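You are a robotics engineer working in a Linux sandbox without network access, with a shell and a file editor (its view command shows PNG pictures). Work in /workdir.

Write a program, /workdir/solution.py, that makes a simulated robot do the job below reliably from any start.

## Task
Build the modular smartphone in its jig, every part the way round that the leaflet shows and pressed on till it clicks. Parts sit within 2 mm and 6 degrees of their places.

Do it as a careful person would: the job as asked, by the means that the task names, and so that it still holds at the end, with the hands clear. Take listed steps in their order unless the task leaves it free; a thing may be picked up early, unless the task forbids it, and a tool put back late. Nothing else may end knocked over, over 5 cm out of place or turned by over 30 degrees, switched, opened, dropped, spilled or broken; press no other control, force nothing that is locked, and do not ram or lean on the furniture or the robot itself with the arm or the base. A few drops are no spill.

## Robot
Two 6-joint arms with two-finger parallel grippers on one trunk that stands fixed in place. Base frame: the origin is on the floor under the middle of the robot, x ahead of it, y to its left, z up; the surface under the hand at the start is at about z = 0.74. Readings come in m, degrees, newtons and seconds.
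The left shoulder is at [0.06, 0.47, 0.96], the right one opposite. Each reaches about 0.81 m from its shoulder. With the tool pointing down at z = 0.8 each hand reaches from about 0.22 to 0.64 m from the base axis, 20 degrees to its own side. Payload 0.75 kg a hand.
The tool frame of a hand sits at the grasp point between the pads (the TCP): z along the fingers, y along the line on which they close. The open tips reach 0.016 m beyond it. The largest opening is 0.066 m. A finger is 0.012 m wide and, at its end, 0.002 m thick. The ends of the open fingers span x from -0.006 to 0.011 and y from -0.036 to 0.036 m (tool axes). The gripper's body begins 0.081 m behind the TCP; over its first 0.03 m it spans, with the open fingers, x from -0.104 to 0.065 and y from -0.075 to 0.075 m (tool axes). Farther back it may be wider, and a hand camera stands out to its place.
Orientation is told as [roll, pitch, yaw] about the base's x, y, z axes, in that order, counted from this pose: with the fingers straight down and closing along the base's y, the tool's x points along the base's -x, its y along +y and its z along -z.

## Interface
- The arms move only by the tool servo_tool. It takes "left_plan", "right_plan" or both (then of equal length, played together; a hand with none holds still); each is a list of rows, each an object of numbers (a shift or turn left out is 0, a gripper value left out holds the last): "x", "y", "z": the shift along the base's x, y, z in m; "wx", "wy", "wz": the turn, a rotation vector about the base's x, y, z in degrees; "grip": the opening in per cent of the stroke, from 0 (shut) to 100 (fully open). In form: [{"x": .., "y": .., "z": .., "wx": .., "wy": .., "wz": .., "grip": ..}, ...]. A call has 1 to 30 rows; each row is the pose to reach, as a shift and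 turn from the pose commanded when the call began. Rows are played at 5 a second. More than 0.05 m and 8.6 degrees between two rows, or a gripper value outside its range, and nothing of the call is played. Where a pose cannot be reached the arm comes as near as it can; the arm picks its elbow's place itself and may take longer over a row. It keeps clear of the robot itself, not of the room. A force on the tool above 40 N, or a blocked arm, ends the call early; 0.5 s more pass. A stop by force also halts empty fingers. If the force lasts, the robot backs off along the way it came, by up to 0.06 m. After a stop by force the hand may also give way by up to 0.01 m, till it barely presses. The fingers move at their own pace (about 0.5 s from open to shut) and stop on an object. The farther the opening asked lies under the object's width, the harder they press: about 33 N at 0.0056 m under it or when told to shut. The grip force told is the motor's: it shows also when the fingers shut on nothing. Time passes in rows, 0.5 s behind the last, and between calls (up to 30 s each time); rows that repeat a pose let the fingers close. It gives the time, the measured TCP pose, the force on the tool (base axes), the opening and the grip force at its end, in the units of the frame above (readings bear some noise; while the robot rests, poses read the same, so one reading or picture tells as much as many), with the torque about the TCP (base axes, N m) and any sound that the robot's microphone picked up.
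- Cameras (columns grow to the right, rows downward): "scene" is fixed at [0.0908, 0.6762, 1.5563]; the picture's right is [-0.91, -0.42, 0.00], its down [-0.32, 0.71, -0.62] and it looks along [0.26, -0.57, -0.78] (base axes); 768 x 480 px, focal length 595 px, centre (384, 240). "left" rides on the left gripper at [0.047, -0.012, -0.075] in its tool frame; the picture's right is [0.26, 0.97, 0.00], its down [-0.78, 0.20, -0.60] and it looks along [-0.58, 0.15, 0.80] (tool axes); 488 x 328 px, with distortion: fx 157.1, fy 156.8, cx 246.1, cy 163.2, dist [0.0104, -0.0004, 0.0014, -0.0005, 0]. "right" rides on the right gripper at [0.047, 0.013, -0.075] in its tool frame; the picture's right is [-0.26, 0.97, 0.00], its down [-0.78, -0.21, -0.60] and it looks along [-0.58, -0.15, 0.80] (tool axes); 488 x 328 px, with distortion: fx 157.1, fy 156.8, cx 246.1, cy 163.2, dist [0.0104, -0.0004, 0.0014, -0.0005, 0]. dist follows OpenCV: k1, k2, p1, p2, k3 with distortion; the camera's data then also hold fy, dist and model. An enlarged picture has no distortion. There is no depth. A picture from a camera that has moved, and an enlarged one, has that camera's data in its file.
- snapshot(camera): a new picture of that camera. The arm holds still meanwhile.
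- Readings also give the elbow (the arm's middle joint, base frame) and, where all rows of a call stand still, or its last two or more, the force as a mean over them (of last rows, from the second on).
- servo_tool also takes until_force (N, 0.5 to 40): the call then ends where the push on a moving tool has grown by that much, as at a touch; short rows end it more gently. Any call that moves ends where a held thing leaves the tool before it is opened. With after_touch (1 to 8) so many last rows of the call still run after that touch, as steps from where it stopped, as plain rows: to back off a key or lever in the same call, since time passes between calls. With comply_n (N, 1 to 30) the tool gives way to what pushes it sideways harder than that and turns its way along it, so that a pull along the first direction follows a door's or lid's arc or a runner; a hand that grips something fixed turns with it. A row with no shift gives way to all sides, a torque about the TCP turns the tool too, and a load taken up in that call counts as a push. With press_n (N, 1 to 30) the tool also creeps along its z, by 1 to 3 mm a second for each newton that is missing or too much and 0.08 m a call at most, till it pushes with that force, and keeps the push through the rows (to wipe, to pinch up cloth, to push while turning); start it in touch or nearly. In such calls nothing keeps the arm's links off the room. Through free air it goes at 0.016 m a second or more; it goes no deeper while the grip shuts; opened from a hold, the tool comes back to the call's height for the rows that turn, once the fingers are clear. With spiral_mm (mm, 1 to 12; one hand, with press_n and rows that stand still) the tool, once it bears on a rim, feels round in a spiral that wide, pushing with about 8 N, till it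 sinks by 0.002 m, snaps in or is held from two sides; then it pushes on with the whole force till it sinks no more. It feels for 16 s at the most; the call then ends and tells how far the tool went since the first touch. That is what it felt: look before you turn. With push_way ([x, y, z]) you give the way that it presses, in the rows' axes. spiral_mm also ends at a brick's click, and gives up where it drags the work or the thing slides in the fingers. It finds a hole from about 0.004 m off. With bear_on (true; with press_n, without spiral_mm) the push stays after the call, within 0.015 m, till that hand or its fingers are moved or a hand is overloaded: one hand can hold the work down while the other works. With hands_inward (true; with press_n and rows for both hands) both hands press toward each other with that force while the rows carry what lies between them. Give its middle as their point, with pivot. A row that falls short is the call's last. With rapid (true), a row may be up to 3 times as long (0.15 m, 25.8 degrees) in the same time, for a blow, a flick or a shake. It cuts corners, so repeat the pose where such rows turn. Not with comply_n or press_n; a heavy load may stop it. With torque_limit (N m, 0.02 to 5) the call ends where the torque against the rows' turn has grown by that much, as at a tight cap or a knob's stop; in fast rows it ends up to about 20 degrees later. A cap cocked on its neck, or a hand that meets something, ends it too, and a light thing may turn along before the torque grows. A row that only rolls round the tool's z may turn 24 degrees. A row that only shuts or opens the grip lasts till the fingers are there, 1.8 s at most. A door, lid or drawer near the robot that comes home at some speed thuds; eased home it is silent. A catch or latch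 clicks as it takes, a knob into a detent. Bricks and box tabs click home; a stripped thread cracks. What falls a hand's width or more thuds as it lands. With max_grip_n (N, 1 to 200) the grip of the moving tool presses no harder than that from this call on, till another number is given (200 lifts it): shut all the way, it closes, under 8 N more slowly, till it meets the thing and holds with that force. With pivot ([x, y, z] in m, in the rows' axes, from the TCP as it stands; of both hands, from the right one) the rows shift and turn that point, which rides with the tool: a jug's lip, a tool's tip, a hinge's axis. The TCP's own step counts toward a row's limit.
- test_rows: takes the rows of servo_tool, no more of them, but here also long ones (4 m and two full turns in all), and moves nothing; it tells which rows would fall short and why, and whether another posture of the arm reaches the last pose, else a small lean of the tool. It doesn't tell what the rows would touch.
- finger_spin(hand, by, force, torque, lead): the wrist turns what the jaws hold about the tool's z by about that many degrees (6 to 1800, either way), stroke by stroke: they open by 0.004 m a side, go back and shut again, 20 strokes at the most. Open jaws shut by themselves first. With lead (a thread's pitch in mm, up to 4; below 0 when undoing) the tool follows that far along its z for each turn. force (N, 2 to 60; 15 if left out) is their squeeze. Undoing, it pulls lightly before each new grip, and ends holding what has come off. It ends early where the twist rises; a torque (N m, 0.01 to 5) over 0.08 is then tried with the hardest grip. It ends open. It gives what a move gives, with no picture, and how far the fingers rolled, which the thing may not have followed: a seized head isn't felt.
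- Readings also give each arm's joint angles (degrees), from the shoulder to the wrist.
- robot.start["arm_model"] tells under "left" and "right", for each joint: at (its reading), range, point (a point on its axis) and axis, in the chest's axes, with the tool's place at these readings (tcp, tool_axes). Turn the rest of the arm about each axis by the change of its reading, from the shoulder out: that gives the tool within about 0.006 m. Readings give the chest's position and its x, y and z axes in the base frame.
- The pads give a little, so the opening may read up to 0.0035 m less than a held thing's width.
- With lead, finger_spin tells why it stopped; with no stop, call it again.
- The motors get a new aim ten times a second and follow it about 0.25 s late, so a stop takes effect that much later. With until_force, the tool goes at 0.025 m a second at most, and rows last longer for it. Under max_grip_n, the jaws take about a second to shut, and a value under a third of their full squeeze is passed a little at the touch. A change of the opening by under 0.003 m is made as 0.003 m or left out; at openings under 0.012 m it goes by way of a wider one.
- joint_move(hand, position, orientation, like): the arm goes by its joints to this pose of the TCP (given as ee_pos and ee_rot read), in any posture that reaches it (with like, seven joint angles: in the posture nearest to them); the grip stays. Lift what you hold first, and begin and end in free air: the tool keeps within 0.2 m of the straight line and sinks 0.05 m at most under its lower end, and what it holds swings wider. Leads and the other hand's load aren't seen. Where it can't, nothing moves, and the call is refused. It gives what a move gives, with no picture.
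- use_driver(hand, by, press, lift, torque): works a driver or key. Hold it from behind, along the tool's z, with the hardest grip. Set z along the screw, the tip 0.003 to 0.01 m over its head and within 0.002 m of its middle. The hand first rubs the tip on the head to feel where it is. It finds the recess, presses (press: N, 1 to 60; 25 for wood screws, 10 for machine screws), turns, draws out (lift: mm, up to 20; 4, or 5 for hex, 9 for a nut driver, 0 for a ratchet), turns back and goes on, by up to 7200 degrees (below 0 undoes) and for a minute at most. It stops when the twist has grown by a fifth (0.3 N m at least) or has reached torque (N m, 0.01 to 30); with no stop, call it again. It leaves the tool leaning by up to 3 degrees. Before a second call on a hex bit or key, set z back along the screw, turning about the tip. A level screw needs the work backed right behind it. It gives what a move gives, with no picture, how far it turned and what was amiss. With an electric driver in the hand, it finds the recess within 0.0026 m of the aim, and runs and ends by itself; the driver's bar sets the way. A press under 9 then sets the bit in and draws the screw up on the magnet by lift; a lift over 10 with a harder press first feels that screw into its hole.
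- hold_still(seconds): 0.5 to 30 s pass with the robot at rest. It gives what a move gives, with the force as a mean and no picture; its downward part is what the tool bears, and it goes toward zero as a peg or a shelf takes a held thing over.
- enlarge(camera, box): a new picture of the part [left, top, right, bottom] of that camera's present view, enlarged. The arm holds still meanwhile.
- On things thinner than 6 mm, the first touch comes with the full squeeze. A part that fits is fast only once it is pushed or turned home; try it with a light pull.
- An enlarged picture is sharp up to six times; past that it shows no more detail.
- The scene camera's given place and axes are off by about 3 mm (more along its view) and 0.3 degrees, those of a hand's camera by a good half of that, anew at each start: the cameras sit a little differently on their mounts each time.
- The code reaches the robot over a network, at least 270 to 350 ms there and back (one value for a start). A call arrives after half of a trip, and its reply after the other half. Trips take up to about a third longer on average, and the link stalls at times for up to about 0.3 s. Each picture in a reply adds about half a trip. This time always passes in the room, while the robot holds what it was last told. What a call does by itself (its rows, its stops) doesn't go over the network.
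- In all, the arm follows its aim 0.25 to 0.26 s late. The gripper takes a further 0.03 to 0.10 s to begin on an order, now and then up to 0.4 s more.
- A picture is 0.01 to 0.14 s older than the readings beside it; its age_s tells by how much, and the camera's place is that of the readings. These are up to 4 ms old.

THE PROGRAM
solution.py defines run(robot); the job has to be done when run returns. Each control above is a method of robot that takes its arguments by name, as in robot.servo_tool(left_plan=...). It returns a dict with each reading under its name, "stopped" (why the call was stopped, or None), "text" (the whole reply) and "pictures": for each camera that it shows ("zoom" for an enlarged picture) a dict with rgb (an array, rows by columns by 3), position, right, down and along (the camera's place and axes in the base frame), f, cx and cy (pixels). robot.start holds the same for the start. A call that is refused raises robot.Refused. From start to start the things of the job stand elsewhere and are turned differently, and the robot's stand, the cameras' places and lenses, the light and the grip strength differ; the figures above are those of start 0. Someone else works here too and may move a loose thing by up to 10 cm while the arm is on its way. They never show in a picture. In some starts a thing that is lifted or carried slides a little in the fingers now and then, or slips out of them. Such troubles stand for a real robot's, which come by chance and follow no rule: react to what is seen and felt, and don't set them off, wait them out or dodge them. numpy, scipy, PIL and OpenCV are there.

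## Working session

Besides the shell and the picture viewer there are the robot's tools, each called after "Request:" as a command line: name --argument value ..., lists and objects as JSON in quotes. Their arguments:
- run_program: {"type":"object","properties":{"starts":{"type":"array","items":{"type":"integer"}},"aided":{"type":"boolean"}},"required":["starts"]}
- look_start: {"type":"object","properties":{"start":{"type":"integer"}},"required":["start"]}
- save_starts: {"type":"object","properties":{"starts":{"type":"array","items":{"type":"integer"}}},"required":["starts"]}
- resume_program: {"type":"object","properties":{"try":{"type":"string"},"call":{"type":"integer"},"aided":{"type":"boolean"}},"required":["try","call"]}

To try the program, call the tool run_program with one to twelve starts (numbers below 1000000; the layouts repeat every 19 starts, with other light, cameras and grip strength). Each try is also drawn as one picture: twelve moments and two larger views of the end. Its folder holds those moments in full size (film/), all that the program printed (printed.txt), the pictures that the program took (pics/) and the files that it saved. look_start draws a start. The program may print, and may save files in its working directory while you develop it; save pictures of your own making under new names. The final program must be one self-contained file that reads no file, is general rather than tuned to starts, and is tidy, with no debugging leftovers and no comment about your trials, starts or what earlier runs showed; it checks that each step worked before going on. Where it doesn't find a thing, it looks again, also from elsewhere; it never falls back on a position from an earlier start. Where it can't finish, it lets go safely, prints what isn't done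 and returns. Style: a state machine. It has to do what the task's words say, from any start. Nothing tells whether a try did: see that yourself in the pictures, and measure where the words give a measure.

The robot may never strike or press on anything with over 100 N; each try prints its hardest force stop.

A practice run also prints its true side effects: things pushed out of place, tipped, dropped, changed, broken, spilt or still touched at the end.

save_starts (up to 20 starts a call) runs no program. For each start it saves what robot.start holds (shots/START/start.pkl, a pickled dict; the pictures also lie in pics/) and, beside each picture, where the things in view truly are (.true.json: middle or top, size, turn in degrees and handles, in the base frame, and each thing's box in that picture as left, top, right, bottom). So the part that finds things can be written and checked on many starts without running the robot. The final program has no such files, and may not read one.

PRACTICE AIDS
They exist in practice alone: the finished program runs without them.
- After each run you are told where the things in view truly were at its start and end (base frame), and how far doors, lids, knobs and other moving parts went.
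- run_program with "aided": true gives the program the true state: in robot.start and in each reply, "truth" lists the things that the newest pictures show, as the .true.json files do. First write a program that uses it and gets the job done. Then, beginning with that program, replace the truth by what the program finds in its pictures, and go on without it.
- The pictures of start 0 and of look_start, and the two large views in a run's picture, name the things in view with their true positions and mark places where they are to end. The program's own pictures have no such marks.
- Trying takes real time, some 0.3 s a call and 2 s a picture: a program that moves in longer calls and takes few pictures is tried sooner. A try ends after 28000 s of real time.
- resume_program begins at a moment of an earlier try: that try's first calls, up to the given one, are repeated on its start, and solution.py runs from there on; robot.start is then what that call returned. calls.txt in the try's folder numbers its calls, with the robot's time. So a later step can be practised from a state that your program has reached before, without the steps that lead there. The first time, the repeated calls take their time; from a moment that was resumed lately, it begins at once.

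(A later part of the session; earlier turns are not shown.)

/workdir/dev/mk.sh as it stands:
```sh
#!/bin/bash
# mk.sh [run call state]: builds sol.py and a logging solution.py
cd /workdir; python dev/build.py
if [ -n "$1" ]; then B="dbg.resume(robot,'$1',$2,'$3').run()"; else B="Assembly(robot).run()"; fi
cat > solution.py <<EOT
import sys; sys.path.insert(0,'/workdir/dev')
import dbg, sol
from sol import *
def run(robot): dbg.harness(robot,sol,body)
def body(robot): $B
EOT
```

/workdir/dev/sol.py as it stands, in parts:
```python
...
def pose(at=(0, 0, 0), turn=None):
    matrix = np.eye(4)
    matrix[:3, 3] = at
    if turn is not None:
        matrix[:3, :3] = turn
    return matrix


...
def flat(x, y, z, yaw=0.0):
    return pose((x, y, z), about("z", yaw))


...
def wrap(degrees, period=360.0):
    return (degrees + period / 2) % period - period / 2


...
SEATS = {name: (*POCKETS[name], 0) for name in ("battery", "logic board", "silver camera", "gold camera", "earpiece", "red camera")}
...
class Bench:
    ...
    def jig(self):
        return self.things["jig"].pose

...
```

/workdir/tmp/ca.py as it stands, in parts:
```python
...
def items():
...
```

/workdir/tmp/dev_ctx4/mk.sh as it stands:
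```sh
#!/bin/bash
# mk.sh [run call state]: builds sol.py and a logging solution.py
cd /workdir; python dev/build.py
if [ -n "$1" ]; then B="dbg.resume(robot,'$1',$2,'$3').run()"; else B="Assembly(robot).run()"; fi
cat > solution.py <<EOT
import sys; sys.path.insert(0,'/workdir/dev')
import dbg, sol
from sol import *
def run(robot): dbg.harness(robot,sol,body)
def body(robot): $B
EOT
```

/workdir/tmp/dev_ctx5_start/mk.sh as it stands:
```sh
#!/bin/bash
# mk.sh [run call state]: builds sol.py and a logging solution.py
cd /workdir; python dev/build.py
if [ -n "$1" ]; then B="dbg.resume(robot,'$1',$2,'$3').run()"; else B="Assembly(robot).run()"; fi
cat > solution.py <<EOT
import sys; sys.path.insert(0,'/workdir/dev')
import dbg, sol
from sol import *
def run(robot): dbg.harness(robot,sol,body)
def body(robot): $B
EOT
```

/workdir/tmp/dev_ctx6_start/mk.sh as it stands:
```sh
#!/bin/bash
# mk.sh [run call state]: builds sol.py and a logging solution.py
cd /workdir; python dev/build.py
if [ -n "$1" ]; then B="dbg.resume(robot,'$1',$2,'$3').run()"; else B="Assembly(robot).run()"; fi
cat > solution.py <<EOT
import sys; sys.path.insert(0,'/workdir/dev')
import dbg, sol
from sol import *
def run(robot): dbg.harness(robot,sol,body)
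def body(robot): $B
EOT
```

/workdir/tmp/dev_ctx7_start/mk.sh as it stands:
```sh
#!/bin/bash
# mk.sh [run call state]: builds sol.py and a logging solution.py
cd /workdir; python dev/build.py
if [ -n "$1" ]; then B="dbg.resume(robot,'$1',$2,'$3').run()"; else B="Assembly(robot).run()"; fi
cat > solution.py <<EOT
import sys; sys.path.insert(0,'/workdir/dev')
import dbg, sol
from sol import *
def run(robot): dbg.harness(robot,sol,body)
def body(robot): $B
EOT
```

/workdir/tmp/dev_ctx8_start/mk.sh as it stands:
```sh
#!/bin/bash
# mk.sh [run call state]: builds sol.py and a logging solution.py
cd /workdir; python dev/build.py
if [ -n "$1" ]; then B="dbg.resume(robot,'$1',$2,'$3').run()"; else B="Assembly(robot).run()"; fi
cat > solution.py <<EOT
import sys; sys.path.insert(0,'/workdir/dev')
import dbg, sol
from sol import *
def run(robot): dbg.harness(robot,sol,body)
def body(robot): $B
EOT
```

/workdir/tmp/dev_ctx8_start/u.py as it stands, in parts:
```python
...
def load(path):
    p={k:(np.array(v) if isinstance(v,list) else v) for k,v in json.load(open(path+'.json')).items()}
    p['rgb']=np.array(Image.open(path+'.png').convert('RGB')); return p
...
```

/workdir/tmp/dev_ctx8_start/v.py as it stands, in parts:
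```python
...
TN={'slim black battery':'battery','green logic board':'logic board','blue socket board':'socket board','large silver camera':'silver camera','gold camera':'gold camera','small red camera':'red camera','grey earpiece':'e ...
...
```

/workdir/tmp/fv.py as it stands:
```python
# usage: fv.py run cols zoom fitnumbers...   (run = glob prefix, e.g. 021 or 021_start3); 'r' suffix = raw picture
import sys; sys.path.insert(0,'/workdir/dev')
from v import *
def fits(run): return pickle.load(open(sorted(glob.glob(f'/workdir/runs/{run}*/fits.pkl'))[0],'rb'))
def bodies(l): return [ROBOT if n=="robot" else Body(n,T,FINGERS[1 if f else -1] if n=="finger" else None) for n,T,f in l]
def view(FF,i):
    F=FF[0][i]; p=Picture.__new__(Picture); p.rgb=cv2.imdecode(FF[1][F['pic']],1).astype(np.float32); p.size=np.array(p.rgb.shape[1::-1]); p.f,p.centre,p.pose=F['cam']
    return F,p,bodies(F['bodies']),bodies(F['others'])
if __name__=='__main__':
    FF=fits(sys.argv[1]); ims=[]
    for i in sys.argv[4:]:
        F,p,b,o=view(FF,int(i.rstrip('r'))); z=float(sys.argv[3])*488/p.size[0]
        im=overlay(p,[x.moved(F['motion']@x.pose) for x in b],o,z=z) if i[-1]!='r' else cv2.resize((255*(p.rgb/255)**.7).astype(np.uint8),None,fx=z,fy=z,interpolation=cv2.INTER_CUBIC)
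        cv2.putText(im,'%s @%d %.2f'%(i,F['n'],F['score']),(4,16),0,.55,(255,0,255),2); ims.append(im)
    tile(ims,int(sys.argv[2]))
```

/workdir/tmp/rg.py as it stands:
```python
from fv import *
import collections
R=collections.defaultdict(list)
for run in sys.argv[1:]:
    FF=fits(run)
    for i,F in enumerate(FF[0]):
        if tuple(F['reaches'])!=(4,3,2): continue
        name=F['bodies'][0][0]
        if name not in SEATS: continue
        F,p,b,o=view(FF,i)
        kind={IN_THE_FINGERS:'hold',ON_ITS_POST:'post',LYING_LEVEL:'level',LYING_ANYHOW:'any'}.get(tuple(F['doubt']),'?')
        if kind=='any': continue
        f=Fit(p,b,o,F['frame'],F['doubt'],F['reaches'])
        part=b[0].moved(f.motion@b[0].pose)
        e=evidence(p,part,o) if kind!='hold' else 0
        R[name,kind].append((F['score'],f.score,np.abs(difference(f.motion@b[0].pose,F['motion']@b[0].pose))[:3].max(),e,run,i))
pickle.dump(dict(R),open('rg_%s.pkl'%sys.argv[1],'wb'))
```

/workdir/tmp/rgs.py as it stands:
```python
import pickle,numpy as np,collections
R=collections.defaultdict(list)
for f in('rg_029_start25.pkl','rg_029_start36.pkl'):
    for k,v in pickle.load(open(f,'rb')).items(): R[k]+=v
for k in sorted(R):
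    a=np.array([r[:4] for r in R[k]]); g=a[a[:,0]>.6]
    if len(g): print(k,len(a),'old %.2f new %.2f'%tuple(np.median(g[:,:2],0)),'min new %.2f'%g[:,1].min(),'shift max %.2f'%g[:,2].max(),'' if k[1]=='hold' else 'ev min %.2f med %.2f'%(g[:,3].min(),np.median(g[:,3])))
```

```bash
cd /workdir/tmp; (python rg.py 029_start36 029_start37 029_start21 &) ; sleep 1; python - <<'EOF'
import time,os
t=time.time()
while time.time()-os.path.getmtime('rg_029_start36.pkl')>300 and time.time()-t<500: time.sleep(3)
EOF
python rgs.py | grep -v hold | cut -c1-130; python - <<'EOF'
import pickle,numpy as np
for f in('rg_029_start25.pkl','rg_029_start36.pkl'):
    for k,v in pickle.load(open(f,'rb')).items():
        if k[1]!='hold':
            for r in v:
                if r[1]>.5 and r[3]<.45: print(k,'%.2f ev %.2f'%(r[1],r[3]),r[4],r[5])
EOF
```

```text
('back shell', 'level') 18 old 0.94 new 0.94 min new 0.80 shift max 0.00 ev min 1.89 med 2.44
('battery', 'level') 45 old 0.92 new 0.92 min new 0.62 shift max 0.00 ev min 0.96 med 1.96
('card reader', 'level') 5 old 1.00 new 1.00 min new 0.97 shift max 0.00 ev min 1.77 med 1.83
('card reader', 'post') 10 old 1.00 new 0.97 min new 0.84 shift max 0.23 ev min 1.13 med 1.42
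('chip shield', 'level') 45 old 0.68 new 0.73 min new 0.33 shift max 2.11 ev min -1.62 med -0.75
('chip shield', 'post') 14 old 0.74 new 0.73 min new 0.55 shift max 0.25 ev min 1.06 med 1.27
('earpiece', 'level') 12 old 0.82 new 0.82 min new 0.71 shift max 0.00 ev min 1.33 med 1.59
('earpiece', 'post') 14 old 0.94 new 0.94 min new 0.88 shift max 0.00 ev min 1.76 med 1.98
('flex strip', 'level') 12 old 0.77 new 0.77 min new 0.61 shift max 0.00 ev min 0.97 med 1.92
('flex strip', 'post') 10 old 0.75 new 0.74 min new 0.67 shift max 0.06 ev min 0.59 med 1.23
('gold camera', 'level') 7 old 0.91 new 0.91 min new 0.87 shift max 0.00 ev min 1.83 med 1.85
('gold camera', 'post') 14 old 0.84 new 0.84 min new 0.79 shift max 0.00 ev min 1.91 med 2.04
('headphone module', 'level') 7 old 0.86 new 0.86 min new 0.77 shift max 0.00 ev min 1.23 med 1.85
('headphone module', 'post') 10 old 0.83 new 0.83 min new 0.79 shift max 0.00 ev min 1.83 med 1.95
('lens bezel', 'level') 5 old 0.95 new 0.95 min new 0.89 shift max 0.00 ev min 1.95 med 2.06
('lens bezel', 'post') 10 old 0.93 new 0.93 min new 0.85 shift max 0.00 ev min 1.95 med 2.18
('logic board', 'level') 10 old 0.85 new 0.85 min new 0.77 shift max 0.00 ev min 1.68 med 1.89
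('logic board', 'post') 14 old 0.85 new 0.85 min new 0.72 shift max 0.00 ev min 1.69 med 1.98
('red camera', 'level') 19 old 0.92 new 0.92 min new 0.84 shift max 0.00 ev min 1.68 med 2.20
('red camera', 'post') 14 old 0.91 new 0.91 min new 0.71 shift max 0.00 ev min 1.48 med 2.05
('silver camera', 'level') 19 old 0.93 new 0.84 min new 0.77 shift max 0.43 ev min 1.89 med 2.20
('silver camera', 'post') 14 old 0.85 new 0.80 min new 0.71 shift max 0.04 ev min 1.81 med 2.01
('socket board', 'level') 5 old 0.90 new 0.90 min new 0.87 shift max 0.00 ev min 1.76 med 1.94
('socket board', 'post') 10 old 0.86 new 0.86 min new 0.85 shift max 0.01 ev min 1.77 med 2.02
('speaker', 'level') 8 old 0.84 new 0.84 min new 0.63 shift max 0.00 ev min 1.01 med 1.45
('speaker', 'post') 10 old 0.75 new 0.75 min new 0.73 shift max 0.00 ev min 1.29 med 1.47
('vibration module', 'level') 5 old 0.85 new 0.85 min new 0.73 shift max 0.00 ev min 1.23 med 1.66
('vibration module', 'post') 10 old 0.72 new 0.72 min new 0.65 shift max 0.00 ev min 1.37 med 1.58
('chip shield', 'level') 0.54 ev -0.86 029_start34 643
('chip shield', 'level') 0.62 ev -1.21 029_start34 729
('chip shield', 'level') 0.50 ev -1.23 029_start34 783
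('chip shield', 'level') 0.53 ev -1.01 029_start34 819
('chip shield', 'level') 0.58 ev -0.91 029_start34 869
('chip shield', 'level') 0.59 ev -1.09 029_start34 874
('chip shield', 'level') 0.53 ev -1.17 029_start34 923
('chip shield', 'level') 0.52 ev -0.53 029_start34 929
('chip shield', 'level') 0.56 ev -0.89 029_start34 1010
('chip shield', 'level') 0.67 ev -1.01 029_start34 1072
('chip shield', 'level') 0.65 ev -0.86 029_start34 1078
('card reader', 'level') 0.53 ev -0.29 029_start25 505
('battery', 'level') 0.50 ev 0.38 029_start36 169
('chip shield', 'level') 0.68 ev -1.09 029_start21 934
('chip shield', 'level') 0.63 ev -0.85 029_start21 940
('chip shield', 'level') 0.71 ev -0.72 029_start21 1016
('chip shield', 'level') 0.76 ev -1.12 029_start21 1038
('chip shield', 'level') 0.73 ev -0.74 029_start21 1042
('chip shield', 'level') 0.58 ev -0.92 029_start21 1078
('chip shield', 'level') 0.53 ev -1.33 029_start21 1148
('chip shield', 'level') 0.58 ev -0.76 029_start21 1154
('chip shield', 'level') 0.77 ev -1.10 029_start21 1178
('chip shield', 'level') 0.73 ev -0.80 029_start21 1182
('chip shield', 'level') 0.53 ev -1.27 029_start21 1252
('chip shield', 'level') 0.73 ev -0.95 029_start21 1258
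('chip shield', 'level') 0.52 ev -0.79 029_start21 1370
('chip shield', 'level') 0.57 ev -0.38 029_start21 1376
```

```bash
cd /workdir; dev/mk.sh; cat solution.py
```

```text
import sys; sys.path.insert(0,'/workdir/dev')
import dbg, sol
from sol import *
def run(robot): dbg.harness(robot,sol,body)
def body(robot): Assembly(robot).run()
```

Request:
run_program --starts '[19,20,23,24,28,29,30,32,35,38,40,46]' --aided true

```text
start 19: the program ran to its end; ended at 1455 s after 690 calls; force stops 0; side effects: none; picture: runs/032_start19/film.png
truly, at the start (base frame, m): slim black battery middle [0.421, -0.032, 0.751], turned -166.0 degrees; green logic board middle [0.512, 0.367, 0.754], turned -81.0 degrees; blue socket board middle [0.38, 0.341, 0.755], turned -81.0 degrees; large silver camera middle [0.364, -0.055, 0.755], turned -92.0 degrees; gold camera middle [0.438, 0.416, 0.755], turned -81.0 degrees; small red camera middle [0.362, -0.115, 0.755], turned -92.0 degrees; grey earpiece middle [0.443, 0.356, 0.754], turned -81.0 degrees; black speaker box middle [0.441, -0.172, 0.755], turned -92.0 degrees; white card reader middle [0.429, 0.475, 0.754], turned -81.0 degrees; purple headphone module middle [0.366, -0.175, 0.755], turned -92.0 degrees; copper vibration module middle [0.508, 0.427, 0.754], turned -81.0 degrees; chip shield middle [0.498, 0.486, 0.754], turned -81.0 degrees; amber flex strip middle [0.299, -0.113, 0.755], turned -92.0 degrees; orange back shell middle [0.344, 0.163, 0.751], turned -102.0 degrees; black lens bezel middle [0.364, 0.439, 0.754], turned -81.0 degrees; module board middle [0.377, -0.115, 0.746], turned -92.0 degrees
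truly, at the end (base frame, m): slim black battery middle [0.473, 0.14, 0.761], turned -90.0 degrees; blue socket board middle [0.473, 0.077, 0.761], turned -90.0 degrees; large silver camera middle [0.495, 0.202, 0.762], turned -91.0 degrees; gold camera middle [0.495, 0.182, 0.761], turned -90.0 degrees; small red camera middle [0.45, 0.206, 0.761], turned -90.0 degrees; grey earpiece middle [0.472, 0.207, 0.761], turned -90.0 degrees; black speaker box middle [0.456, 0.098, 0.761], turned -90.0 degrees; white card reader middle [0.494, 0.098, 0.76], turned -90.0 degrees; orange back shell middle [0.473, 0.14, 0.769], turned -90.0 degrees; black lens bezel middle [0.495, 0.192, 0.771], turned -90.0 degrees; small blue plug middle [0.318, -0.52, 0.744], turned 0.0 degrees; large yellow plug middle [0.368, -0.521, 0.744], turned 0.0 degrees; small red plug middle [0.418, -0.52, 0.744], turned 0.0 degrees; module board middle [0.438, 0.416, 0.746], turned -81.0 degrees; large green plug middle [0.468, -0.521, 0.744], turned 0.0 degrees; red cased phone middle [0.62, -0.535, 0.785], turned -90.0 degrees
battery: clicked into its seat
logic board: clicked into its seat
silver camera: clicked into its seat
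gold camera: clicked into its seat
earpiece: clicked into its seat
red camera: clicked into its seat
chip shield: clicked into its seat
vibration module: clicked into its seat
headphone module: clicked into its seat
socket board: clicked into its seat
card reader: clicked into its seat
speaker: clicked into its seat
flex strip: clicked into its seat
back shell: clicked into its seat
lens bezel: clicked into its seat
The phone is built.

start 20: the program ran to its end; ended at 1358 s after 654 calls; force stops 0; side effects: none; picture: runs/032_start20/film.png
truly, at the start (base frame, m): slim black battery middle [0.397, -0.167, 0.743], turned 169.0 degrees; green logic board middle [0.534, 0.481, 0.754], turned -71.0 degrees; blue socket board middle [0.408, 0.433, 0.755], turned -71.0 degrees; large silver camera middle [0.357, 0.071, 0.755], turned -88.0 degrees; gold camera middle [0.454, 0.517, 0.755], turned -71.0 degrees; small red camera middle [0.359, 0.011, 0.755], turned -88.0 degrees; grey earpiece middle [0.468, 0.458, 0.754], turned -71.0 degrees; black speaker box middle [0.44, -0.042, 0.755], turned -88.0 degrees; white card reader middle [0.434, 0.574, 0.754], turned -71.0 degrees; purple headphone module middle [0.366, -0.049, 0.755], turned -88.0 degrees; copper vibration module middle [0.52, 0.539, 0.754], turned -71.0 degrees; chip shield middle [0.501, 0.596, 0.754], turned -71.0 degrees; amber flex strip middle [0.296, 0.009, 0.755], turned -88.0 degrees; orange back shell middle [0.322, 0.262, 0.751], turned -83.0 degrees; black lens bezel middle [0.376, 0.528, 0.754], turned -71.0 degrees; smartphone frame middle [0.473, 0.24, 0.757], turned -90.0 degrees
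truly, at the end (base frame, m): green logic board middle [0.463, 0.285, 0.76], turned -90.0 degrees; blue socket board middle [0.473, 0.177, 0.761], turned -90.0 degrees; large silver camera middle [0.495, 0.302, 0.762], turned -90.0 degrees; gold camera middle [0.495, 0.282, 0.761], turned -90.0 degrees; small red camera middle [0.45, 0.306, 0.761], turned -90.0 degrees; grey earpiece middle [0.472, 0.306, 0.761], turned -90.0 degrees; black speaker box middle [0.456, 0.198, 0.761], turned -90.0 degrees; white card reader middle [0.494, 0.198, 0.76], turned -90.0 degrees; chip shield middle [0.456, 0.285, 0.763], turned -90.0 degrees; orange back shell middle [0.473, 0.24, 0.769], turned -90.0 degrees; black lens bezel middle [0.495, 0.292, 0.771], turned -90.0 degrees; small blue plug middle [0.318, -0.42, 0.744], turned 0.0 degrees; large yellow plug middle [0.368, -0.421, 0.744], turned 0.0 degrees; small red plug middle [0.418, -0.42, 0.744], turned 0.0 degrees; large green plug middle [0.468, -0.421, 0.744], turned 0.0 degrees; module board middle [0.457, 0.518, 0.746], turned -71.0 degrees
battery: clicked into its seat
logic board: clicked into its seat
silver camera: clicked into its seat
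gold camera: clicked into its seat
earpiece: clicked into its seat
red camera: clicked into its seat
chip shield: clicked into its seat
vibration module: the fingers didn't close on the part
vibration module: clicked into its seat
headphone module: clicked into its seat
socket board: clicked into its seat
card reader: clicked into its seat
speaker: clicked into its seat
flex strip: clicked into its seat
back shell: clicked into its seat
lens bezel: clicked into its seat
The phone is built.

start 23: the program ran to its end; ended at 1484 s after 718 calls; force stops 0; side effects: none; picture: runs/032_start23/film.png
truly, at the start (base frame, m): slim black battery middle [0.578, 0.306, 0.743], turned -172.0 degrees; green logic board middle [0.484, 0.423, 0.754], turned -72.0 degrees; blue socket board middle [0.357, 0.377, 0.755], turned -72.0 degrees; large silver camera middle [0.451, 0.0, 0.755], turned -92.0 degrees; gold camera middle [0.404, 0.46, 0.755], turned -72.0 degrees; grey earpiece middle [0.418, 0.401, 0.754], turned -72.0 degrees; black speaker box middle [0.527, -0.118, 0.755], turned -92.0 degrees; white card reader middle [0.386, 0.517, 0.754], turned -72.0 degrees; purple headphone module middle [0.452, -0.12, 0.755], turned -92.0 degrees; copper vibration module middle [0.471, 0.481, 0.754], turned -72.0 degrees; chip shield middle [0.452, 0.538, 0.754], turned -72.0 degrees; amber flex strip middle [0.386, -0.058, 0.755], turned -92.0 degrees; orange back shell middle [0.327, 0.182, 0.751], turned -112.0 degrees; black lens bezel middle [0.327, 0.472, 0.754], turned -72.0 degrees; module board middle [0.404, 0.46, 0.746], turned -72.0 degrees; smartphone frame middle [0.473, 0.19, 0.757], turned -90.0 degrees
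truly, at the end (base frame, m): slim black battery middle [0.473, 0.19, 0.761], turned -90.0 degrees; green logic board middle [0.463, 0.235, 0.76], turned -90.0 degrees; blue socket board middle [0.473, 0.127, 0.761], turned -90.0 degrees; large silver camera middle [0.495, 0.252, 0.762], turned -90.0 degrees; gold camera middle [0.495, 0.232, 0.761], turned -90.0 degrees; grey earpiece middle [0.472, 0.256, 0.761], turned -91.0 degrees; white card reader middle [0.494, 0.148, 0.76], turned -90.0 degrees; copper vibration module middle [0.449, 0.127, 0.76], turned -90.0 degrees; chip shield middle [0.456, 0.235, 0.763], turned -90.0 degrees; orange back shell middle [0.473, 0.19, 0.769], turned -90.0 degrees; black lens bezel middle [0.495, 0.242, 0.771], turned -90.0 degrees; small blue plug middle [0.318, -0.47, 0.744], turned 0.0 degrees; large yellow plug middle [0.368, -0.471, 0.744], turned 0.0 degrees; module board middle [0.404, 0.46, 0.746], turned -72.0 degrees; small red plug middle [0.418, -0.47, 0.744], turned 0.0 degrees; large green plug middle [0.468, -0.471, 0.744], turned 0.0 degrees
battery: clicked into its seat
logic board: clicked into its seat
silver camera: clicked into its seat
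gold camera: clicked into its seat
earpiece: clicked into its seat
red camera: clicked into its seat
chip shield: clicked into its seat
vibration module: clicked into its seat
headphone module: clicked into its seat
socket board: clicked into its seat
card reader: clicked into its seat
speaker: clicked into its seat
flex strip: clicked into its seat
back shell: clicked into its seat
lens bezel: clicked into its seat
The phone is built.

start 24: the program ran to its end; ended at 1304 s after 638 calls; force stops 0; side effects: none; picture: runs/032_start24/film.png
truly, at the start (base frame, m): slim black battery middle [0.485, -0.179, 0.743], turned -124.0 degrees; green logic board middle [0.491, 0.377, 0.754], turned -93.0 degrees; blue socket board middle [0.356, 0.38, 0.755], turned -93.0 degrees; large silver camera middle [0.327, 0.103, 0.755], turned -93.0 degrees; gold camera middle [0.429, 0.441, 0.755], turned -93.0 degrees; small red camera middle [0.323, 0.043, 0.755], turned -93.0 degrees; grey earpiece middle [0.421, 0.381, 0.754], turned -93.0 degrees; black speaker box middle [0.4, -0.016, 0.755], turned -93.0 degrees; white card reader middle [0.433, 0.501, 0.754], turned -93.0 degrees; purple headphone module middle [0.325, -0.017, 0.755], turned -93.0 degrees; copper vibration module middle [0.499, 0.437, 0.754], turned -93.0 degrees; chip shield middle [0.503, 0.497, 0.754], turned -93.0 degrees; amber flex strip middle [0.26, 0.046, 0.755], turned -93.0 degrees; orange back shell middle [0.25, 0.267, 0.751], turned -92.0 degrees; black lens bezel middle [0.361, 0.48, 0.754], turned -93.0 degrees; module board middle [0.338, 0.042, 0.746], turned -93.0 degrees
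truly, at the end (base frame, m): slim black battery middle [0.423, 0.24, 0.761], turned -90.0 degrees; green logic board middle [0.413, 0.285, 0.76], turned -90.0 degrees; blue socket board middle [0.423, 0.177, 0.761], turned -90.0 degrees; large silver camera middle [0.445, 0.302, 0.762], turned -91.0 degrees; gold camera middle [0.445, 0.282, 0.761], turned -91.0 degrees; small red camera middle [0.4, 0.306, 0.761], turned -90.0 degrees; grey earpiece middle [0.422, 0.306, 0.761], turned -90.0 degrees; black speaker box middle [0.406, 0.198, 0.761], turned -90.0 degrees; white card reader middle [0.444, 0.198, 0.76], turned -90.0 degrees; purple headphone module middle [0.447, 0.177, 0.761], turned -90.0 degrees; orange back shell middle [0.423, 0.24, 0.769], turned -90.0 degrees; black lens bezel middle [0.445, 0.292, 0.771], turned -90.0 degrees; large yellow plug middle [0.318, -0.42, 0.744], turned 0.0 degrees; small blue plug middle [0.268, -0.42, 0.744], turned 0.0 degrees; small red plug middle [0.368, -0.42, 0.744], turned 0.0 degrees; large green plug middle [0.418, -0.42, 0.744], turned 0.0 degrees
battery: clicked into its seat
logic board: clicked into its seat
silver camera: clicked into its seat
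gold camera: clicked into its seat
earpiece: clicked into its seat
red camera: clicked into its seat
chip shield: clicked into its seat
vibration module: clicked into its seat
headphone module: clicked into its seat
socket board: clicked into its seat
card reader: clicked into its seat
speaker: clicked into its seat
flex strip: clicked into its seat
back shell: clicked into its seat
lens bezel: clicked into its seat
The phone is built.

start 28: the program ran to its end; ended at 1800 s after 821 calls; force stops 0; side effects: none; picture: runs/032_start28/film.png
truly, at the start (base frame, m): slim black battery middle [0.497, 0.001, 0.748], turned 34.0 degrees; green logic board middle [0.487, 0.407, 0.754], turned -58.0 degrees; blue socket board middle [0.375, 0.331, 0.755], turned -58.0 degrees; large silver camera middle [0.368, -0.013, 0.755], turned -102.0 degrees; gold camera middle [0.4, 0.423, 0.755], turned -58.0 degrees; small red camera middle [0.356, -0.072, 0.755], turned -102.0 degrees; grey earpiece middle [0.427, 0.369, 0.754], turned -58.0 degrees; black speaker box middle [0.423, -0.142, 0.755], turned -102.0 degrees; white card reader middle [0.368, 0.474, 0.754], turned -58.0 degrees; purple headphone module middle [0.349, -0.131, 0.755], turned -102.0 degrees; copper vibration module middle [0.459, 0.46, 0.754], turned -58.0 degrees; chip shield middle [0.427, 0.511, 0.754], turned -58.0 degrees; amber flex strip middle [0.294, -0.059, 0.755], turned -102.0 degrees; orange back shell middle [0.307, 0.144, 0.751], turned -102.0 degrees; black lens bezel middle [0.322, 0.415, 0.754], turned -58.0 degrees; module board middle [0.37, -0.075, 0.746], turned -102.0 degrees
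truly, at the end (base frame, m): slim black battery middle [0.423, 0.14, 0.761], turned -90.0 degrees; green logic board middle [0.413, 0.185, 0.76], turned -90.0 degrees; blue socket board middle [0.423, 0.077, 0.761], turned -90.0 degrees; large silver camera middle [0.445, 0.202, 0.762], turned -91.0 degrees; gold camera middle [0.445, 0.182, 0.761], turned -91.0 degrees; small red camera middle [0.4, 0.206, 0.761], turned -90.0 degrees; grey earpiece middle [0.422, 0.206, 0.761], turned -89.0 degrees; black speaker box middle [0.406, 0.098, 0.761], turned -90.0 degrees; white card reader middle [0.444, 0.098, 0.76], turned -90.0 degrees; purple headphone module middle [0.447, 0.077, 0.761], turned -90.0 degrees; chip shield middle [0.406, 0.185, 0.763], turned -90.0 degrees; amber flex strip middle [0.427, 0.13, 0.764], turned -90.0 degrees; orange back shell middle [0.423, 0.14, 0.769], turned -90.0 degrees; black lens bezel middle [0.445, 0.192, 0.771], turned -90.0 degrees; large yellow plug middle [0.318, -0.52, 0.744], turned 0.0 degrees; small blue plug middle [0.268, -0.52, 0.744], turned 0.0 degrees
battery: the arm falls short
battery: the arm falls short
battery: the arm falls short
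battery: clicked into its seat
logic board: clicked into its seat
silver camera: clicked into its seat
gold camera: clicked into its seat
earpiece: clicked into its seat
red camera: clicked into its seat
chip shield: clicked into its seat
vibration module: clicked into its seat
headphone module: clicked into its seat
socket board: clicked into its seat
card reader: clicked into its seat
speaker: clicked into its seat
flex strip: clicked into its seat
back shell: clicked into its seat
lens bezel: clicked into its seat
The phone is built.

start 29: the program ran to its end; ended at 1290 s after 655 calls; force stops 0; side effects: none; picture: runs/032_start29/film.png
truly, at the start (base frame, m): slim black battery middle [0.293, -0.106, 0.746], turned 101.0 degrees; green logic board middle [0.43, 0.424, 0.754], turned -94.0 degrees; blue socket board middle [0.295, 0.428, 0.755], turned -94.0 degrees; large silver camera middle [0.323, 0.068, 0.755], turned -90.0 degrees; gold camera middle [0.368, 0.488, 0.755], turned -94.0 degrees; small red camera middle [0.322, 0.008, 0.755], turned -90.0 degrees; grey earpiece middle [0.36, 0.428, 0.754], turned -94.0 degrees; black speaker box middle [0.402, -0.047, 0.755], turned -90.0 degrees; white card reader middle [0.372, 0.548, 0.754], turned -94.0 degrees; purple headphone module middle [0.327, -0.052, 0.755], turned -90.0 degrees; copper vibration module middle [0.438, 0.483, 0.754], turned -94.0 degrees; chip shield middle [0.442, 0.543, 0.754], turned -94.0 degrees; amber flex strip middle [0.259, 0.009, 0.755], turned -90.0 degrees; orange back shell middle [0.27, 0.251, 0.751], turned -94.0 degrees; black lens bezel middle [0.301, 0.527, 0.754], turned -94.0 degrees; module board middle [0.337, 0.008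, 0.746], turned -90.0 degrees
truly, at the end (base frame, m): green logic board middle [0.413, 0.285, 0.76], turned -90.0 degrees; gold camera middle [0.445, 0.282, 0.761], turned -90.0 degrees; grey earpiece middle [0.422, 0.307, 0.761], turned -90.0 degrees; white card reader middle [0.444, 0.198, 0.76], turned -90.0 degrees; copper vibration module middle [0.399, 0.177, 0.76], turned -90.0 degrees; chip shield middle [0.406, 0.285, 0.763], turned -90.0 degrees; orange back shell middle [0.423, 0.24, 0.769], turned -90.0 degrees; black lens bezel middle [0.445, 0.292, 0.771], turned -90.0 degrees; large yellow plug middle [0.318, -0.421, 0.744], turned 0.0 degrees; small blue plug middle [0.268, -0.42, 0.744], turned 0.0 degrees; small red plug middle [0.368, -0.42, 0.744], turned 0.0 degrees; module board middle [0.368, 0.488, 0.746], turned -94.0 degrees; large green plug middle [0.418, -0.421, 0.744], turned 0.0 degrees; smartphone frame middle [0.423, 0.24, 0.757], turned -90.0 degrees; red cased phone middle [0.57, -0.435, 0.785], turned -90.0 degrees; blue cased phone middle [0.57, -0.53, 0.785], turned -90.0 degrees
battery: stopped in row 9 (left hand): the held thing left the tool; the commanded pose is now the measured one
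battery: clicked into its seat
logic board: clicked into its seat
silver camera: clicked into its seat
gold camera: clicked into its seat
earpiece: clicked into its seat
red camera: clicked into its seat
chip shield: clicked into its seat
vibration module: clicked into its seat
headphone module: clicked into its seat
socket board: clicked into its seat
card reader: clicked into its seat
speaker: clicked into its seat
flex strip: clicked into its seat
back shell: clicked into its seat
lens bezel: clicked into its seat
The phone is built.

start 30: the program ran to its end; ended at 1528 s after 759 calls; force stops 0; side effects: none; picture: runs/032_start30/film.png
truly, at the start (base frame, m): slim black battery middle [0.388, -0.2, 0.745], turned -70.0 degrees; green logic board middle [0.457, 0.408, 0.754], turned -82.0 degrees; blue socket board middle [0.324, 0.386, 0.755], turned -82.0 degrees; large silver camera middle [0.416, -0.006, 0.755], turned -83.0 degrees; gold camera middle [0.385, 0.459, 0.755], turned -82.0 degrees; small red camera middle [0.423, -0.066, 0.755], turned -83.0 degrees; grey earpiece middle [0.387, 0.399, 0.754], turned -82.0 degrees; black speaker box middle [0.509, -0.111, 0.755], turned -83.0 degrees; white card reader middle [0.377, 0.519, 0.754], turned -82.0 degrees; purple headphone module middle [0.435, -0.125, 0.755], turned -83.0 degrees; copper vibration module middle [0.454, 0.469, 0.754], turned -82.0 degrees; chip shield middle [0.446, 0.528, 0.754], turned -82.0 degrees; amber flex strip middle [0.361, -0.073, 0.755], turned -83.0 degrees; orange back shell middle [0.322, 0.235, 0.751], turned -109.0 degrees; black lens bezel middle [0.311, 0.485, 0.754], turned -82.0 degrees; module board middle [0.438,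 -0.064, 0.746], turned -83.0 degrees
truly, at the end (base frame, m): slim black battery middle [0.473, 0.19, 0.761], turned -90.0 degrees; blue socket board middle [0.473, 0.127, 0.761], turned -90.0 degrees; large silver camera middle [0.495, 0.252, 0.762], turned -90.0 degrees; gold camera middle [0.495, 0.232, 0.761], turned -90.0 degrees; small red camera middle [0.45, 0.256, 0.761], turned -90.0 degrees; grey earpiece middle [0.472, 0.257, 0.761], turned -92.0 degrees; white card reader middle [0.494, 0.148, 0.76], turned -90.0 degrees; purple headphone module middle [0.497, 0.128, 0.761], turned -90.0 degrees; chip shield middle [0.456, 0.235, 0.763], turned -90.0 degrees; amber flex strip middle [0.477, 0.181, 0.764], turned -90.0 degrees; orange back shell middle [0.473, 0.19, 0.769], turned -90.0 degrees; black lens bezel middle [0.495, 0.242, 0.771], turned -90.0 degrees; small blue plug middle [0.318, -0.47, 0.744], turned 0.0 degrees; large yellow plug middle [0.368, -0.47, 0.744], turned 0.0 degrees; module board middle [0.385, 0.459, 0.746], turned -82.0 degrees; small red plug middle [0.418, -0.47, 0.744], turned 0.0 degrees
battery: clicked into its seat
logic board: clicked into its seat
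silver camera: clicked into its seat
gold camera: clicked into its seat
earpiece: the part doesn't come down in its place
earpiece: clicked into its seat
red camera: clicked into its seat
chip shield: clicked into its seat
vibration module: clicked into its seat
headphone module: clicked into its seat
socket board: clicked into its seat
card reader: clicked into its seat
speaker: clicked into its seat
flex strip: clicked into its seat
back shell: clicked into its seat
lens bezel: clicked into its seat
The phone is built.

start 32: the program ran to its end; ended at 1604 s after 766 calls; force stops 0; side effects: none; picture: runs/032_start32/film.png
truly, at the start (base frame, m): slim black battery middle [0.277, -0.368, 0.743], turned 93.0 degrees; green logic board middle [0.475, 0.271, 0.754], turned -83.0 degrees; blue socket board middle [0.341, 0.25, 0.755], turned -83.0 degrees; large silver camera middle [0.357, -0.127, 0.755], turned -87.0 degrees; gold camera middle [0.403, 0.323, 0.755], turned -83.0 degrees; small red camera middle [0.359, -0.187, 0.755], turned -87.0 degrees; grey earpiece middle [0.405, 0.263, 0.754], turned -83.0 degrees; black speaker box middle [0.442, -0.239, 0.755], turned -87.0 degrees; white card reader middle [0.396, 0.382, 0.754], turned -83.0 degrees; purple headphone module middle [0.367, -0.247, 0.755], turned -87.0 degrees; copper vibration module middle [0.473, 0.331, 0.754], turned -83.0 degrees; chip shield middle [0.466, 0.391, 0.754], turned -83.0 degrees; amber flex strip middle [0.296, -0.19, 0.755], turned -87.0 degrees; orange back shell middle [0.267, 0.033, 0.751], turned -103.0 degrees; black lens bezel middle [0.33, 0.349, 0.754], turned -83.0 degrees; module board middle [0.374, -0.186, 0.746], turned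 -87.0 degrees
truly, at the end (base frame, m): slim black battery middle [0.423, 0.04, 0.761], turned -90.0 degrees; blue socket board middle [0.423, -0.023, 0.761], turned -90.0 degrees; large silver camera middle [0.445, 0.102, 0.762], turned -90.0 degrees; gold camera middle [0.445, 0.082, 0.761], turned -90.0 degrees; small red camera middle [0.4, 0.106, 0.761], turned -91.0 degrees; grey earpiece middle [0.422, 0.106, 0.761], turned -89.0 degrees; black speaker box middle [0.406, -0.002, 0.761], turned -90.0 degrees; white card reader middle [0.444, -0.002, 0.76], turned -90.0 degrees; purple headphone module middle [0.447, -0.023, 0.761], turned -90.0 degrees; amber flex strip middle [0.427, 0.03, 0.764], turned -90.0 degrees; orange back shell middle [0.423, 0.04, 0.769], turned -90.0 degrees; black lens bezel middle [0.445, 0.092, 0.771], turned -91.0 degrees; module board middle [0.403, 0.323, 0.746], turned -83.0 degrees; large yellow plug middle [0.318, -0.621, 0.744], turned 0.0 degrees; small blue plug middle [0.268, -0.62, 0.744], turned 0.0 degrees; small red plug middle [0.368, -0.62, 0.744], turned 0.0 degrees
battery: clicked into its seat
logic board: clicked into its seat
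silver camera: clicked into its seat
gold camera: clicked into its seat
earpiece: clicked into its seat
red camera: clicked into its seat
chip shield: clicked into its seat
vibration module: clicked into its seat
headphone module: clicked into its seat
socket board: clicked into its seat
card reader: clicked into its seat
speaker: stopped in row 4 (right hand): the held thing left the tool; the commanded pose is now the measured one
speaker: clicked into its seat
flex strip: clicked into its seat
back shell: clicked into its seat
lens bezel: clicked into its seat
The phone is built.

start 35: the program ran to its end; ended at 1377 s after 686 calls; force stops 0; side effects: none; picture: runs/032_start35/film.png
truly, at the start (base frame, m): slim black battery middle [0.581, -0.128, 0.746], turned -115.0 degrees; green logic board middle [0.525, 0.427, 0.754], turned -77.0 degrees; blue socket board middle [0.395, 0.392, 0.755], turned -77.0 degrees; large silver camera middle [0.425, 0.038, 0.755], turned -80.0 degrees; gold camera middle [0.448, 0.47, 0.755], turned -77.0 degrees; small red camera middle [0.436, -0.021, 0.755], turned -80.0 degrees; grey earpiece middle [0.457, 0.411, 0.754], turned -77.0 degrees; black speaker box middle [0.524, -0.061, 0.755], turned -80.0 degrees; white card reader middle [0.435, 0.529, 0.754], turned -77.0 degrees; purple headphone module middle [0.451, -0.079, 0.755], turned -80.0 degrees; copper vibration module middle [0.517, 0.486, 0.754], turned -77.0 degrees; chip shield middle [0.503, 0.545, 0.754], turned -77.0 degrees; amber flex strip middle [0.374, -0.032, 0.755], turned -80.0 degrees; orange back shell middle [0.311, 0.228, 0.751], turned -103.0 degrees; black lens bezel middle [0.372, 0.489, 0.754], turned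 -77.0 degrees; smartphone frame middle [0.473, 0.24, 0.757], turned -90.0 degrees
truly, at the end (base frame, m): slim black battery middle [0.473, 0.24, 0.761], turned -90.0 degrees; blue socket board middle [0.473, 0.177, 0.761], turned -90.0 degrees; large silver camera middle [0.495, 0.302, 0.762], turned -90.0 degrees; gold camera middle [0.495, 0.282, 0.761], turned -90.0 degrees; small red camera middle [0.45, 0.306, 0.761], turned -90.0 degrees; grey earpiece middle [0.472, 0.307, 0.761], turned -90.0 degrees; black speaker box middle [0.456, 0.198, 0.761], turned -90.0 degrees; white card reader middle [0.494, 0.198, 0.76], turned -90.0 degrees; purple headphone module middle [0.497, 0.178, 0.761], turned -91.0 degrees; chip shield middle [0.456, 0.285, 0.763], turned -90.0 degrees; amber flex strip middle [0.477, 0.231, 0.764], turned -90.0 degrees; orange back shell middle [0.473, 0.24, 0.769], turned -90.0 degrees; black lens bezel middle [0.495, 0.292, 0.771], turned -90.0 degrees; small blue plug middle [0.318, -0.42, 0.744], turned 0.0 degrees; large yellow plug middle [0.368, -0.42, 0.744], turned 0.0 degrees; small red plug middle [0.418, -0.42, 0.744], turned 0.0 degrees
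battery: clicked into its seat
logic board: clicked into its seat
silver camera: clicked into its seat
gold camera: clicked into its seat
earpiece: clicked into its seat
red camera: clicked into its seat
chip shield: clicked into its seat
vibration module: clicked into its seat
headphone module: clicked into its seat
socket board: clicked into its seat
card reader: clicked into its seat
speaker: clicked into its seat
flex strip: clicked into its seat
back shell: clicked into its seat
lens bezel: clicked into its seat
The phone is built.

start 38: the program ran to its end; ended at 1340 s after 650 calls; force stops 0; side effects: none; picture: runs/032_start38/film.png
truly, at the start (base frame, m): slim black battery middle [0.421, -0.032, 0.751], turned -166.0 degrees; green logic board middle [0.512, 0.367, 0.754], turned -81.0 degrees; blue socket board middle [0.38, 0.341, 0.755], turned -81.0 degrees; large silver camera middle [0.364, -0.055, 0.755], turned -92.0 degrees; gold camera middle [0.438, 0.416, 0.755], turned -81.0 degrees; small red camera middle [0.362, -0.115, 0.755], turned -92.0 degrees; grey earpiece middle [0.443, 0.356, 0.754], turned -81.0 degrees; black speaker box middle [0.441, -0.172, 0.755], turned -92.0 degrees; white card reader middle [0.429, 0.475, 0.754], turned -81.0 degrees; purple headphone module middle [0.366, -0.175, 0.755], turned -92.0 degrees; copper vibration module middle [0.508, 0.427, 0.754], turned -81.0 degrees; chip shield middle [0.498, 0.486, 0.754], turned -81.0 degrees; amber flex strip middle [0.299, -0.113, 0.755], turned -92.0 degrees; orange back shell middle [0.344, 0.163, 0.751], turned -102.0 degrees; black lens bezel middle [0.364, 0.439, 0.754], turned -81.0 degrees; module board middle [0.377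, -0.115, 0.746], turned -92.0 degrees
truly, at the end (base frame, m): slim black battery middle [0.473, 0.14, 0.761], turned -90.0 degrees; green logic board middle [0.463, 0.185, 0.76], turned -90.0 degrees; blue socket board middle [0.473, 0.077, 0.761], turned -90.0 degrees; large silver camera middle [0.495, 0.202, 0.762], turned -90.0 degrees; small red camera middle [0.45, 0.206, 0.761], turned -88.0 degrees; black speaker box middle [0.456, 0.098, 0.761], turned -90.0 degrees; white card reader middle [0.494, 0.098, 0.76], turned -90.0 degrees; purple headphone module middle [0.497, 0.077, 0.761], turned -90.0 degrees; amber flex strip middle [0.477, 0.13, 0.764], turned -90.0 degrees; orange back shell middle [0.473, 0.14, 0.769], turned -90.0 degrees; black lens bezel middle [0.495, 0.192, 0.771], turned -90.0 degrees; small blue plug middle [0.318, -0.52, 0.744], turned 0.0 degrees; large yellow plug middle [0.368, -0.521, 0.744], turned 0.0 degrees; small red plug middle [0.418, -0.52, 0.744], turned 0.0 degrees; module board middle [0.438, 0.416, 0.746], turned -81.0 degrees; large green plug middle [0.468, -0.521, 0.744], turned 0.0 degrees
battery: clicked into its seat
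logic board: clicked into its seat
silver camera: clicked into its seat
gold camera: clicked into its seat
earpiece: clicked into its seat
red camera: clicked into its seat
chip shield: clicked into its seat
vibration module: clicked into its seat
headphone module: clicked into its seat
socket board: clicked into its seat
card reader: clicked into its seat
speaker: clicked into its seat
flex strip: clicked into its seat
back shell: clicked into its seat
lens bezel: clicked into its seat
The phone is built.

start 40: the program ran to its end; ended at 1407 s after 657 calls; force stops 0; side effects: none; picture: runs/032_start40/film.png
truly, at the start (base frame, m): slim black battery middle [0.403, 0.024, 0.751], turned -23.0 degrees; green logic board middle [0.354, 0.432, 0.754], turned -115.0 degrees; blue socket board middle [0.23, 0.484, 0.755], turned -115.0 degrees; large silver camera middle [0.275, 0.058, 0.755], turned -83.0 degrees; gold camera middle [0.32, 0.513, 0.755], turned -115.0 degrees; small red camera middle [0.282, -0.002, 0.755], turned -83.0 degrees; grey earpiece middle [0.29, 0.461, 0.754], turned -115.0 degrees; black speaker box middle [0.369, -0.046, 0.755], turned -83.0 degrees; white card reader middle [0.345, 0.568, 0.754], turned -115.0 degrees; purple headphone module middle [0.295, -0.061, 0.755], turned -83.0 degrees; copper vibration module middle [0.384, 0.484, 0.754], turned -115.0 degrees; chip shield middle [0.409, 0.539, 0.754], turned -115.0 degrees; amber flex strip middle [0.22, -0.01, 0.755], turned -83.0 degrees; orange back shell middle [0.237, 0.221, 0.751], turned 112.0 degrees; black lens bezel middle [0.271, 0.575, 0.754], turned -115.0 degrees; module board middle [0.297, 0.0, 0.746], turned -83.0 degrees
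truly, at the end (base frame, m): slim black battery middle [0.373, 0.24, 0.761], turned -90.0 degrees; green logic board middle [0.363, 0.285, 0.76], turned -90.0 degrees; blue socket board middle [0.373, 0.177, 0.761], turned -90.0 degrees; large silver camera middle [0.395, 0.302, 0.762], turned -90.0 degrees; gold camera middle [0.395, 0.282, 0.761], turned -90.0 degrees; grey earpiece middle [0.372, 0.306, 0.761], turned -90.0 degrees; black speaker box middle [0.356, 0.198, 0.761], turned -90.0 degrees; white card reader middle [0.394, 0.198, 0.76], turned -90.0 degrees; copper vibration module middle [0.349, 0.177, 0.76], turned -89.0 degrees; chip shield middle [0.356, 0.285, 0.763], turned -90.0 degrees; orange back shell middle [0.373, 0.24, 0.769], turned -90.0 degrees; black lens bezel middle [0.395, 0.292, 0.771], turned -90.0 degrees; small red plug middle [0.318, -0.42, 0.744], turned 0.0 degrees; large yellow plug middle [0.268, -0.421, 0.744], turned 0.0 degrees; large green plug middle [0.368, -0.421, 0.744], turned 0.0 degrees; module board middle [0.32, 0.513, 0.746], turned -115.0 degrees
battery: the arm falls short
battery: stopped in row 14 (left hand): the held thing left the tool; the commanded pose is now the measured one
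battery: clicked into its seat
logic board: stopped in row 6 (left hand): the held thing left the tool; the commanded pose is now the measured one
logic board: clicked into its seat
silver camera: clicked into its seat
gold camera: clicked into its seat
earpiece: clicked into its seat
red camera: clicked into its seat
chip shield: clicked into its seat
vibration module: clicked into its seat
headphone module: clicked into its seat
socket board: clicked into its seat
card reader: clicked into its seat
speaker: clicked into its seat
flex strip: clicked into its seat
back shell: clicked into its seat
lens bezel: clicked into its seat
The phone is built.

start 46: the program ran to its end; ended at 1851 s after 827 calls; force stops 0; side effects: none; picture: runs/032_start46/film.png
truly, at the start (base frame, m): slim black battery middle [0.577, -0.361, 0.743], turned 75.0 degrees; green logic board middle [0.583, 0.229, 0.754], turned -86.0 degrees; blue socket board middle [0.449, 0.214, 0.755], turned -86.0 degrees; large silver camera middle [0.465, -0.112, 0.755], turned -93.0 degrees; gold camera middle [0.514, 0.284, 0.755], turned -86.0 degrees; small red camera middle [0.462, -0.172, 0.755], turned -93.0 degrees; grey earpiece middle [0.513, 0.224, 0.754], turned -86.0 degrees; black speaker box middle [0.539, -0.231, 0.755], turned -93.0 degrees; white card reader middle [0.509, 0.344, 0.754], turned -86.0 degrees; purple headphone module middle [0.464, -0.232, 0.755], turned -93.0 degrees; copper vibration module middle [0.584, 0.289, 0.754], turned -86.0 degrees; chip shield middle [0.579, 0.349, 0.754], turned -86.0 degrees; amber flex strip middle [0.399, -0.169, 0.755], turned -93.0 degrees; orange back shell middle [0.376, 0.034, 0.751], turned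 -111.0 degrees; black lens bezel middle [0.441, 0.313, 0.754], turned -86.0 degrees; smartphone frame middle [0.523, 0.04, 0.757], turned -90.0 degrees
truly, at the end (base frame, m): green logic board middle [0.513, 0.085, 0.76], turned -90.0 degrees; blue socket board middle [0.523, -0.023, 0.761], turned -90.0 degrees; small red camera middle [0.5, 0.106, 0.761], turned -91.0 degrees; grey earpiece middle [0.522, 0.107, 0.761], turned -89.0 degrees; purple headphone module middle [0.547, -0.022, 0.761], turned -90.0 degrees; amber flex strip middle [0.527, 0.031, 0.764], turned -90.0 degrees; orange back shell middle [0.523, 0.04, 0.769], turned -90.0 degrees; black lens bezel middle [0.545, 0.092, 0.771], turned -90.0 degrees; small blue plug middle [0.368, -0.62, 0.744], turned 0.0 degrees; large yellow plug middle [0.418, -0.621, 0.744], turned 0.0 degrees; small red plug middle [0.468, -0.62, 0.744], turned 0.0 degrees; module board middle [0.514, 0.284, 0.746], turned -86.0 degrees; large green plug middle [0.518, -0.621, 0.744], turned 0.0 degrees; module board middle [0.477, -0.173, 0.746], turned -93.0 degrees
battery: clicked into its seat
logic board: clicked into its seat
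silver camera: clicked into its seat
gold camera: clicked into its seat
earpiece: clicked into its seat
red camera: clicked into its seat
chip shield: clicked into its seat
vibration module: clicked into its seat
headphone module: stopped in row 5 (right hand): the held thing left the tool; the commanded pose is now the measured one
headphone module: clicked into its seat
socket board: clicked into its seat
card reader: clicked into its seat
speaker: clicked into its seat
flex strip: clicked into its seat
back shell: clicked into its seat
lens bezel: clicked into its seat
The phone is built.
```

```bash
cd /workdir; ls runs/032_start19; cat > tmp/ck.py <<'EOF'
# last true pose of every part against its seat
import sys; sys.path.insert(0,'/workdir/dev')
from v import *
for d in sorted(sum([glob.glob(f'/workdir/runs/{r}*/log.pkl') for r in sys.argv[1:]],[])):
    st,log=pickle.load(open(d,'rb')); last={}
    for r in [st]+[x[3] for x in log]:
        for t in r.get('truth') or []:
            if t['name'] in TN: last[TN[t['name']]]=t
    j=last['jig']; jig=flat(1e3*j['centre'][0],1e3*j['centre'][1],758,j['yaw']); bad=[]
    for n in SEATS:
        t=last[n]; s=jig@pose(SEATS[n]); e=np.linalg.norm(1e3*np.array(t['centre'][:2])-s[:2,3]); dy=wrap(t['yaw']-j['yaw']); dz=1e3*t['foot_top_z'][0]-s[2,3]
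        if e>1.3 or abs(dy)>2.5 or abs(dz)>.7 or (t.get('tilt') or 0)>2: bad.append('%s e%.1f yaw%.0f dz%.1f t%s'%(n[:8],e,dy,dz,t.get('tilt')))
    F=max(np.linalg.norm(r[s+'_wrist_force']) for _,_,_,r in log if 'left_wrist_force' in r for s in('left','right'))
    print(d.split('/')[-2],'Fmax %.0f'%F,bad)
EOF
python tmp/ck.py 032
```

```text
calls.txt
film
film.png
fits.pkl
log.pkl
log.txt
pics
printed.txt
solution.py
states.pkl
032_start19 Fmax 22 ['flex str e0.5 yaw0 dz-1.0 t0']
032_start20 Fmax 23 ['vibratio e0.0 yaw90 dz0.0 t0', 'flex str e0.5 yaw0 dz-1.0 t0']
032_start23 Fmax 22 ['flex str e0.5 yaw0 dz-1.0 t0']
032_start24 Fmax 25 ['flex str e0.5 yaw0 dz-1.0 t0']
032_start28 Fmax 28 ['flex str e0.5 yaw0 dz-1.0 t0']
032_start29 Fmax 21 ['flex str e0.5 yaw1 dz-1.0 t0']
032_start30 Fmax 29 ['flex str e0.5 yaw0 dz-1.0 t0']
032_start32 Fmax 26 ['flex str e0.5 yaw0 dz-1.0 t0']
032_start35 Fmax 24 ['flex str e0.5 yaw0 dz-1.0 t0']
032_start38 Fmax 22 ['flex str e0.5 yaw0 dz-1.0 t0']
032_start40 Fmax 25 ['flex str e0.5 yaw0 dz-1.0 t0']
032_start46 Fmax 24 ['flex str e0.5 yaw0 dz-1.0 t0']
```

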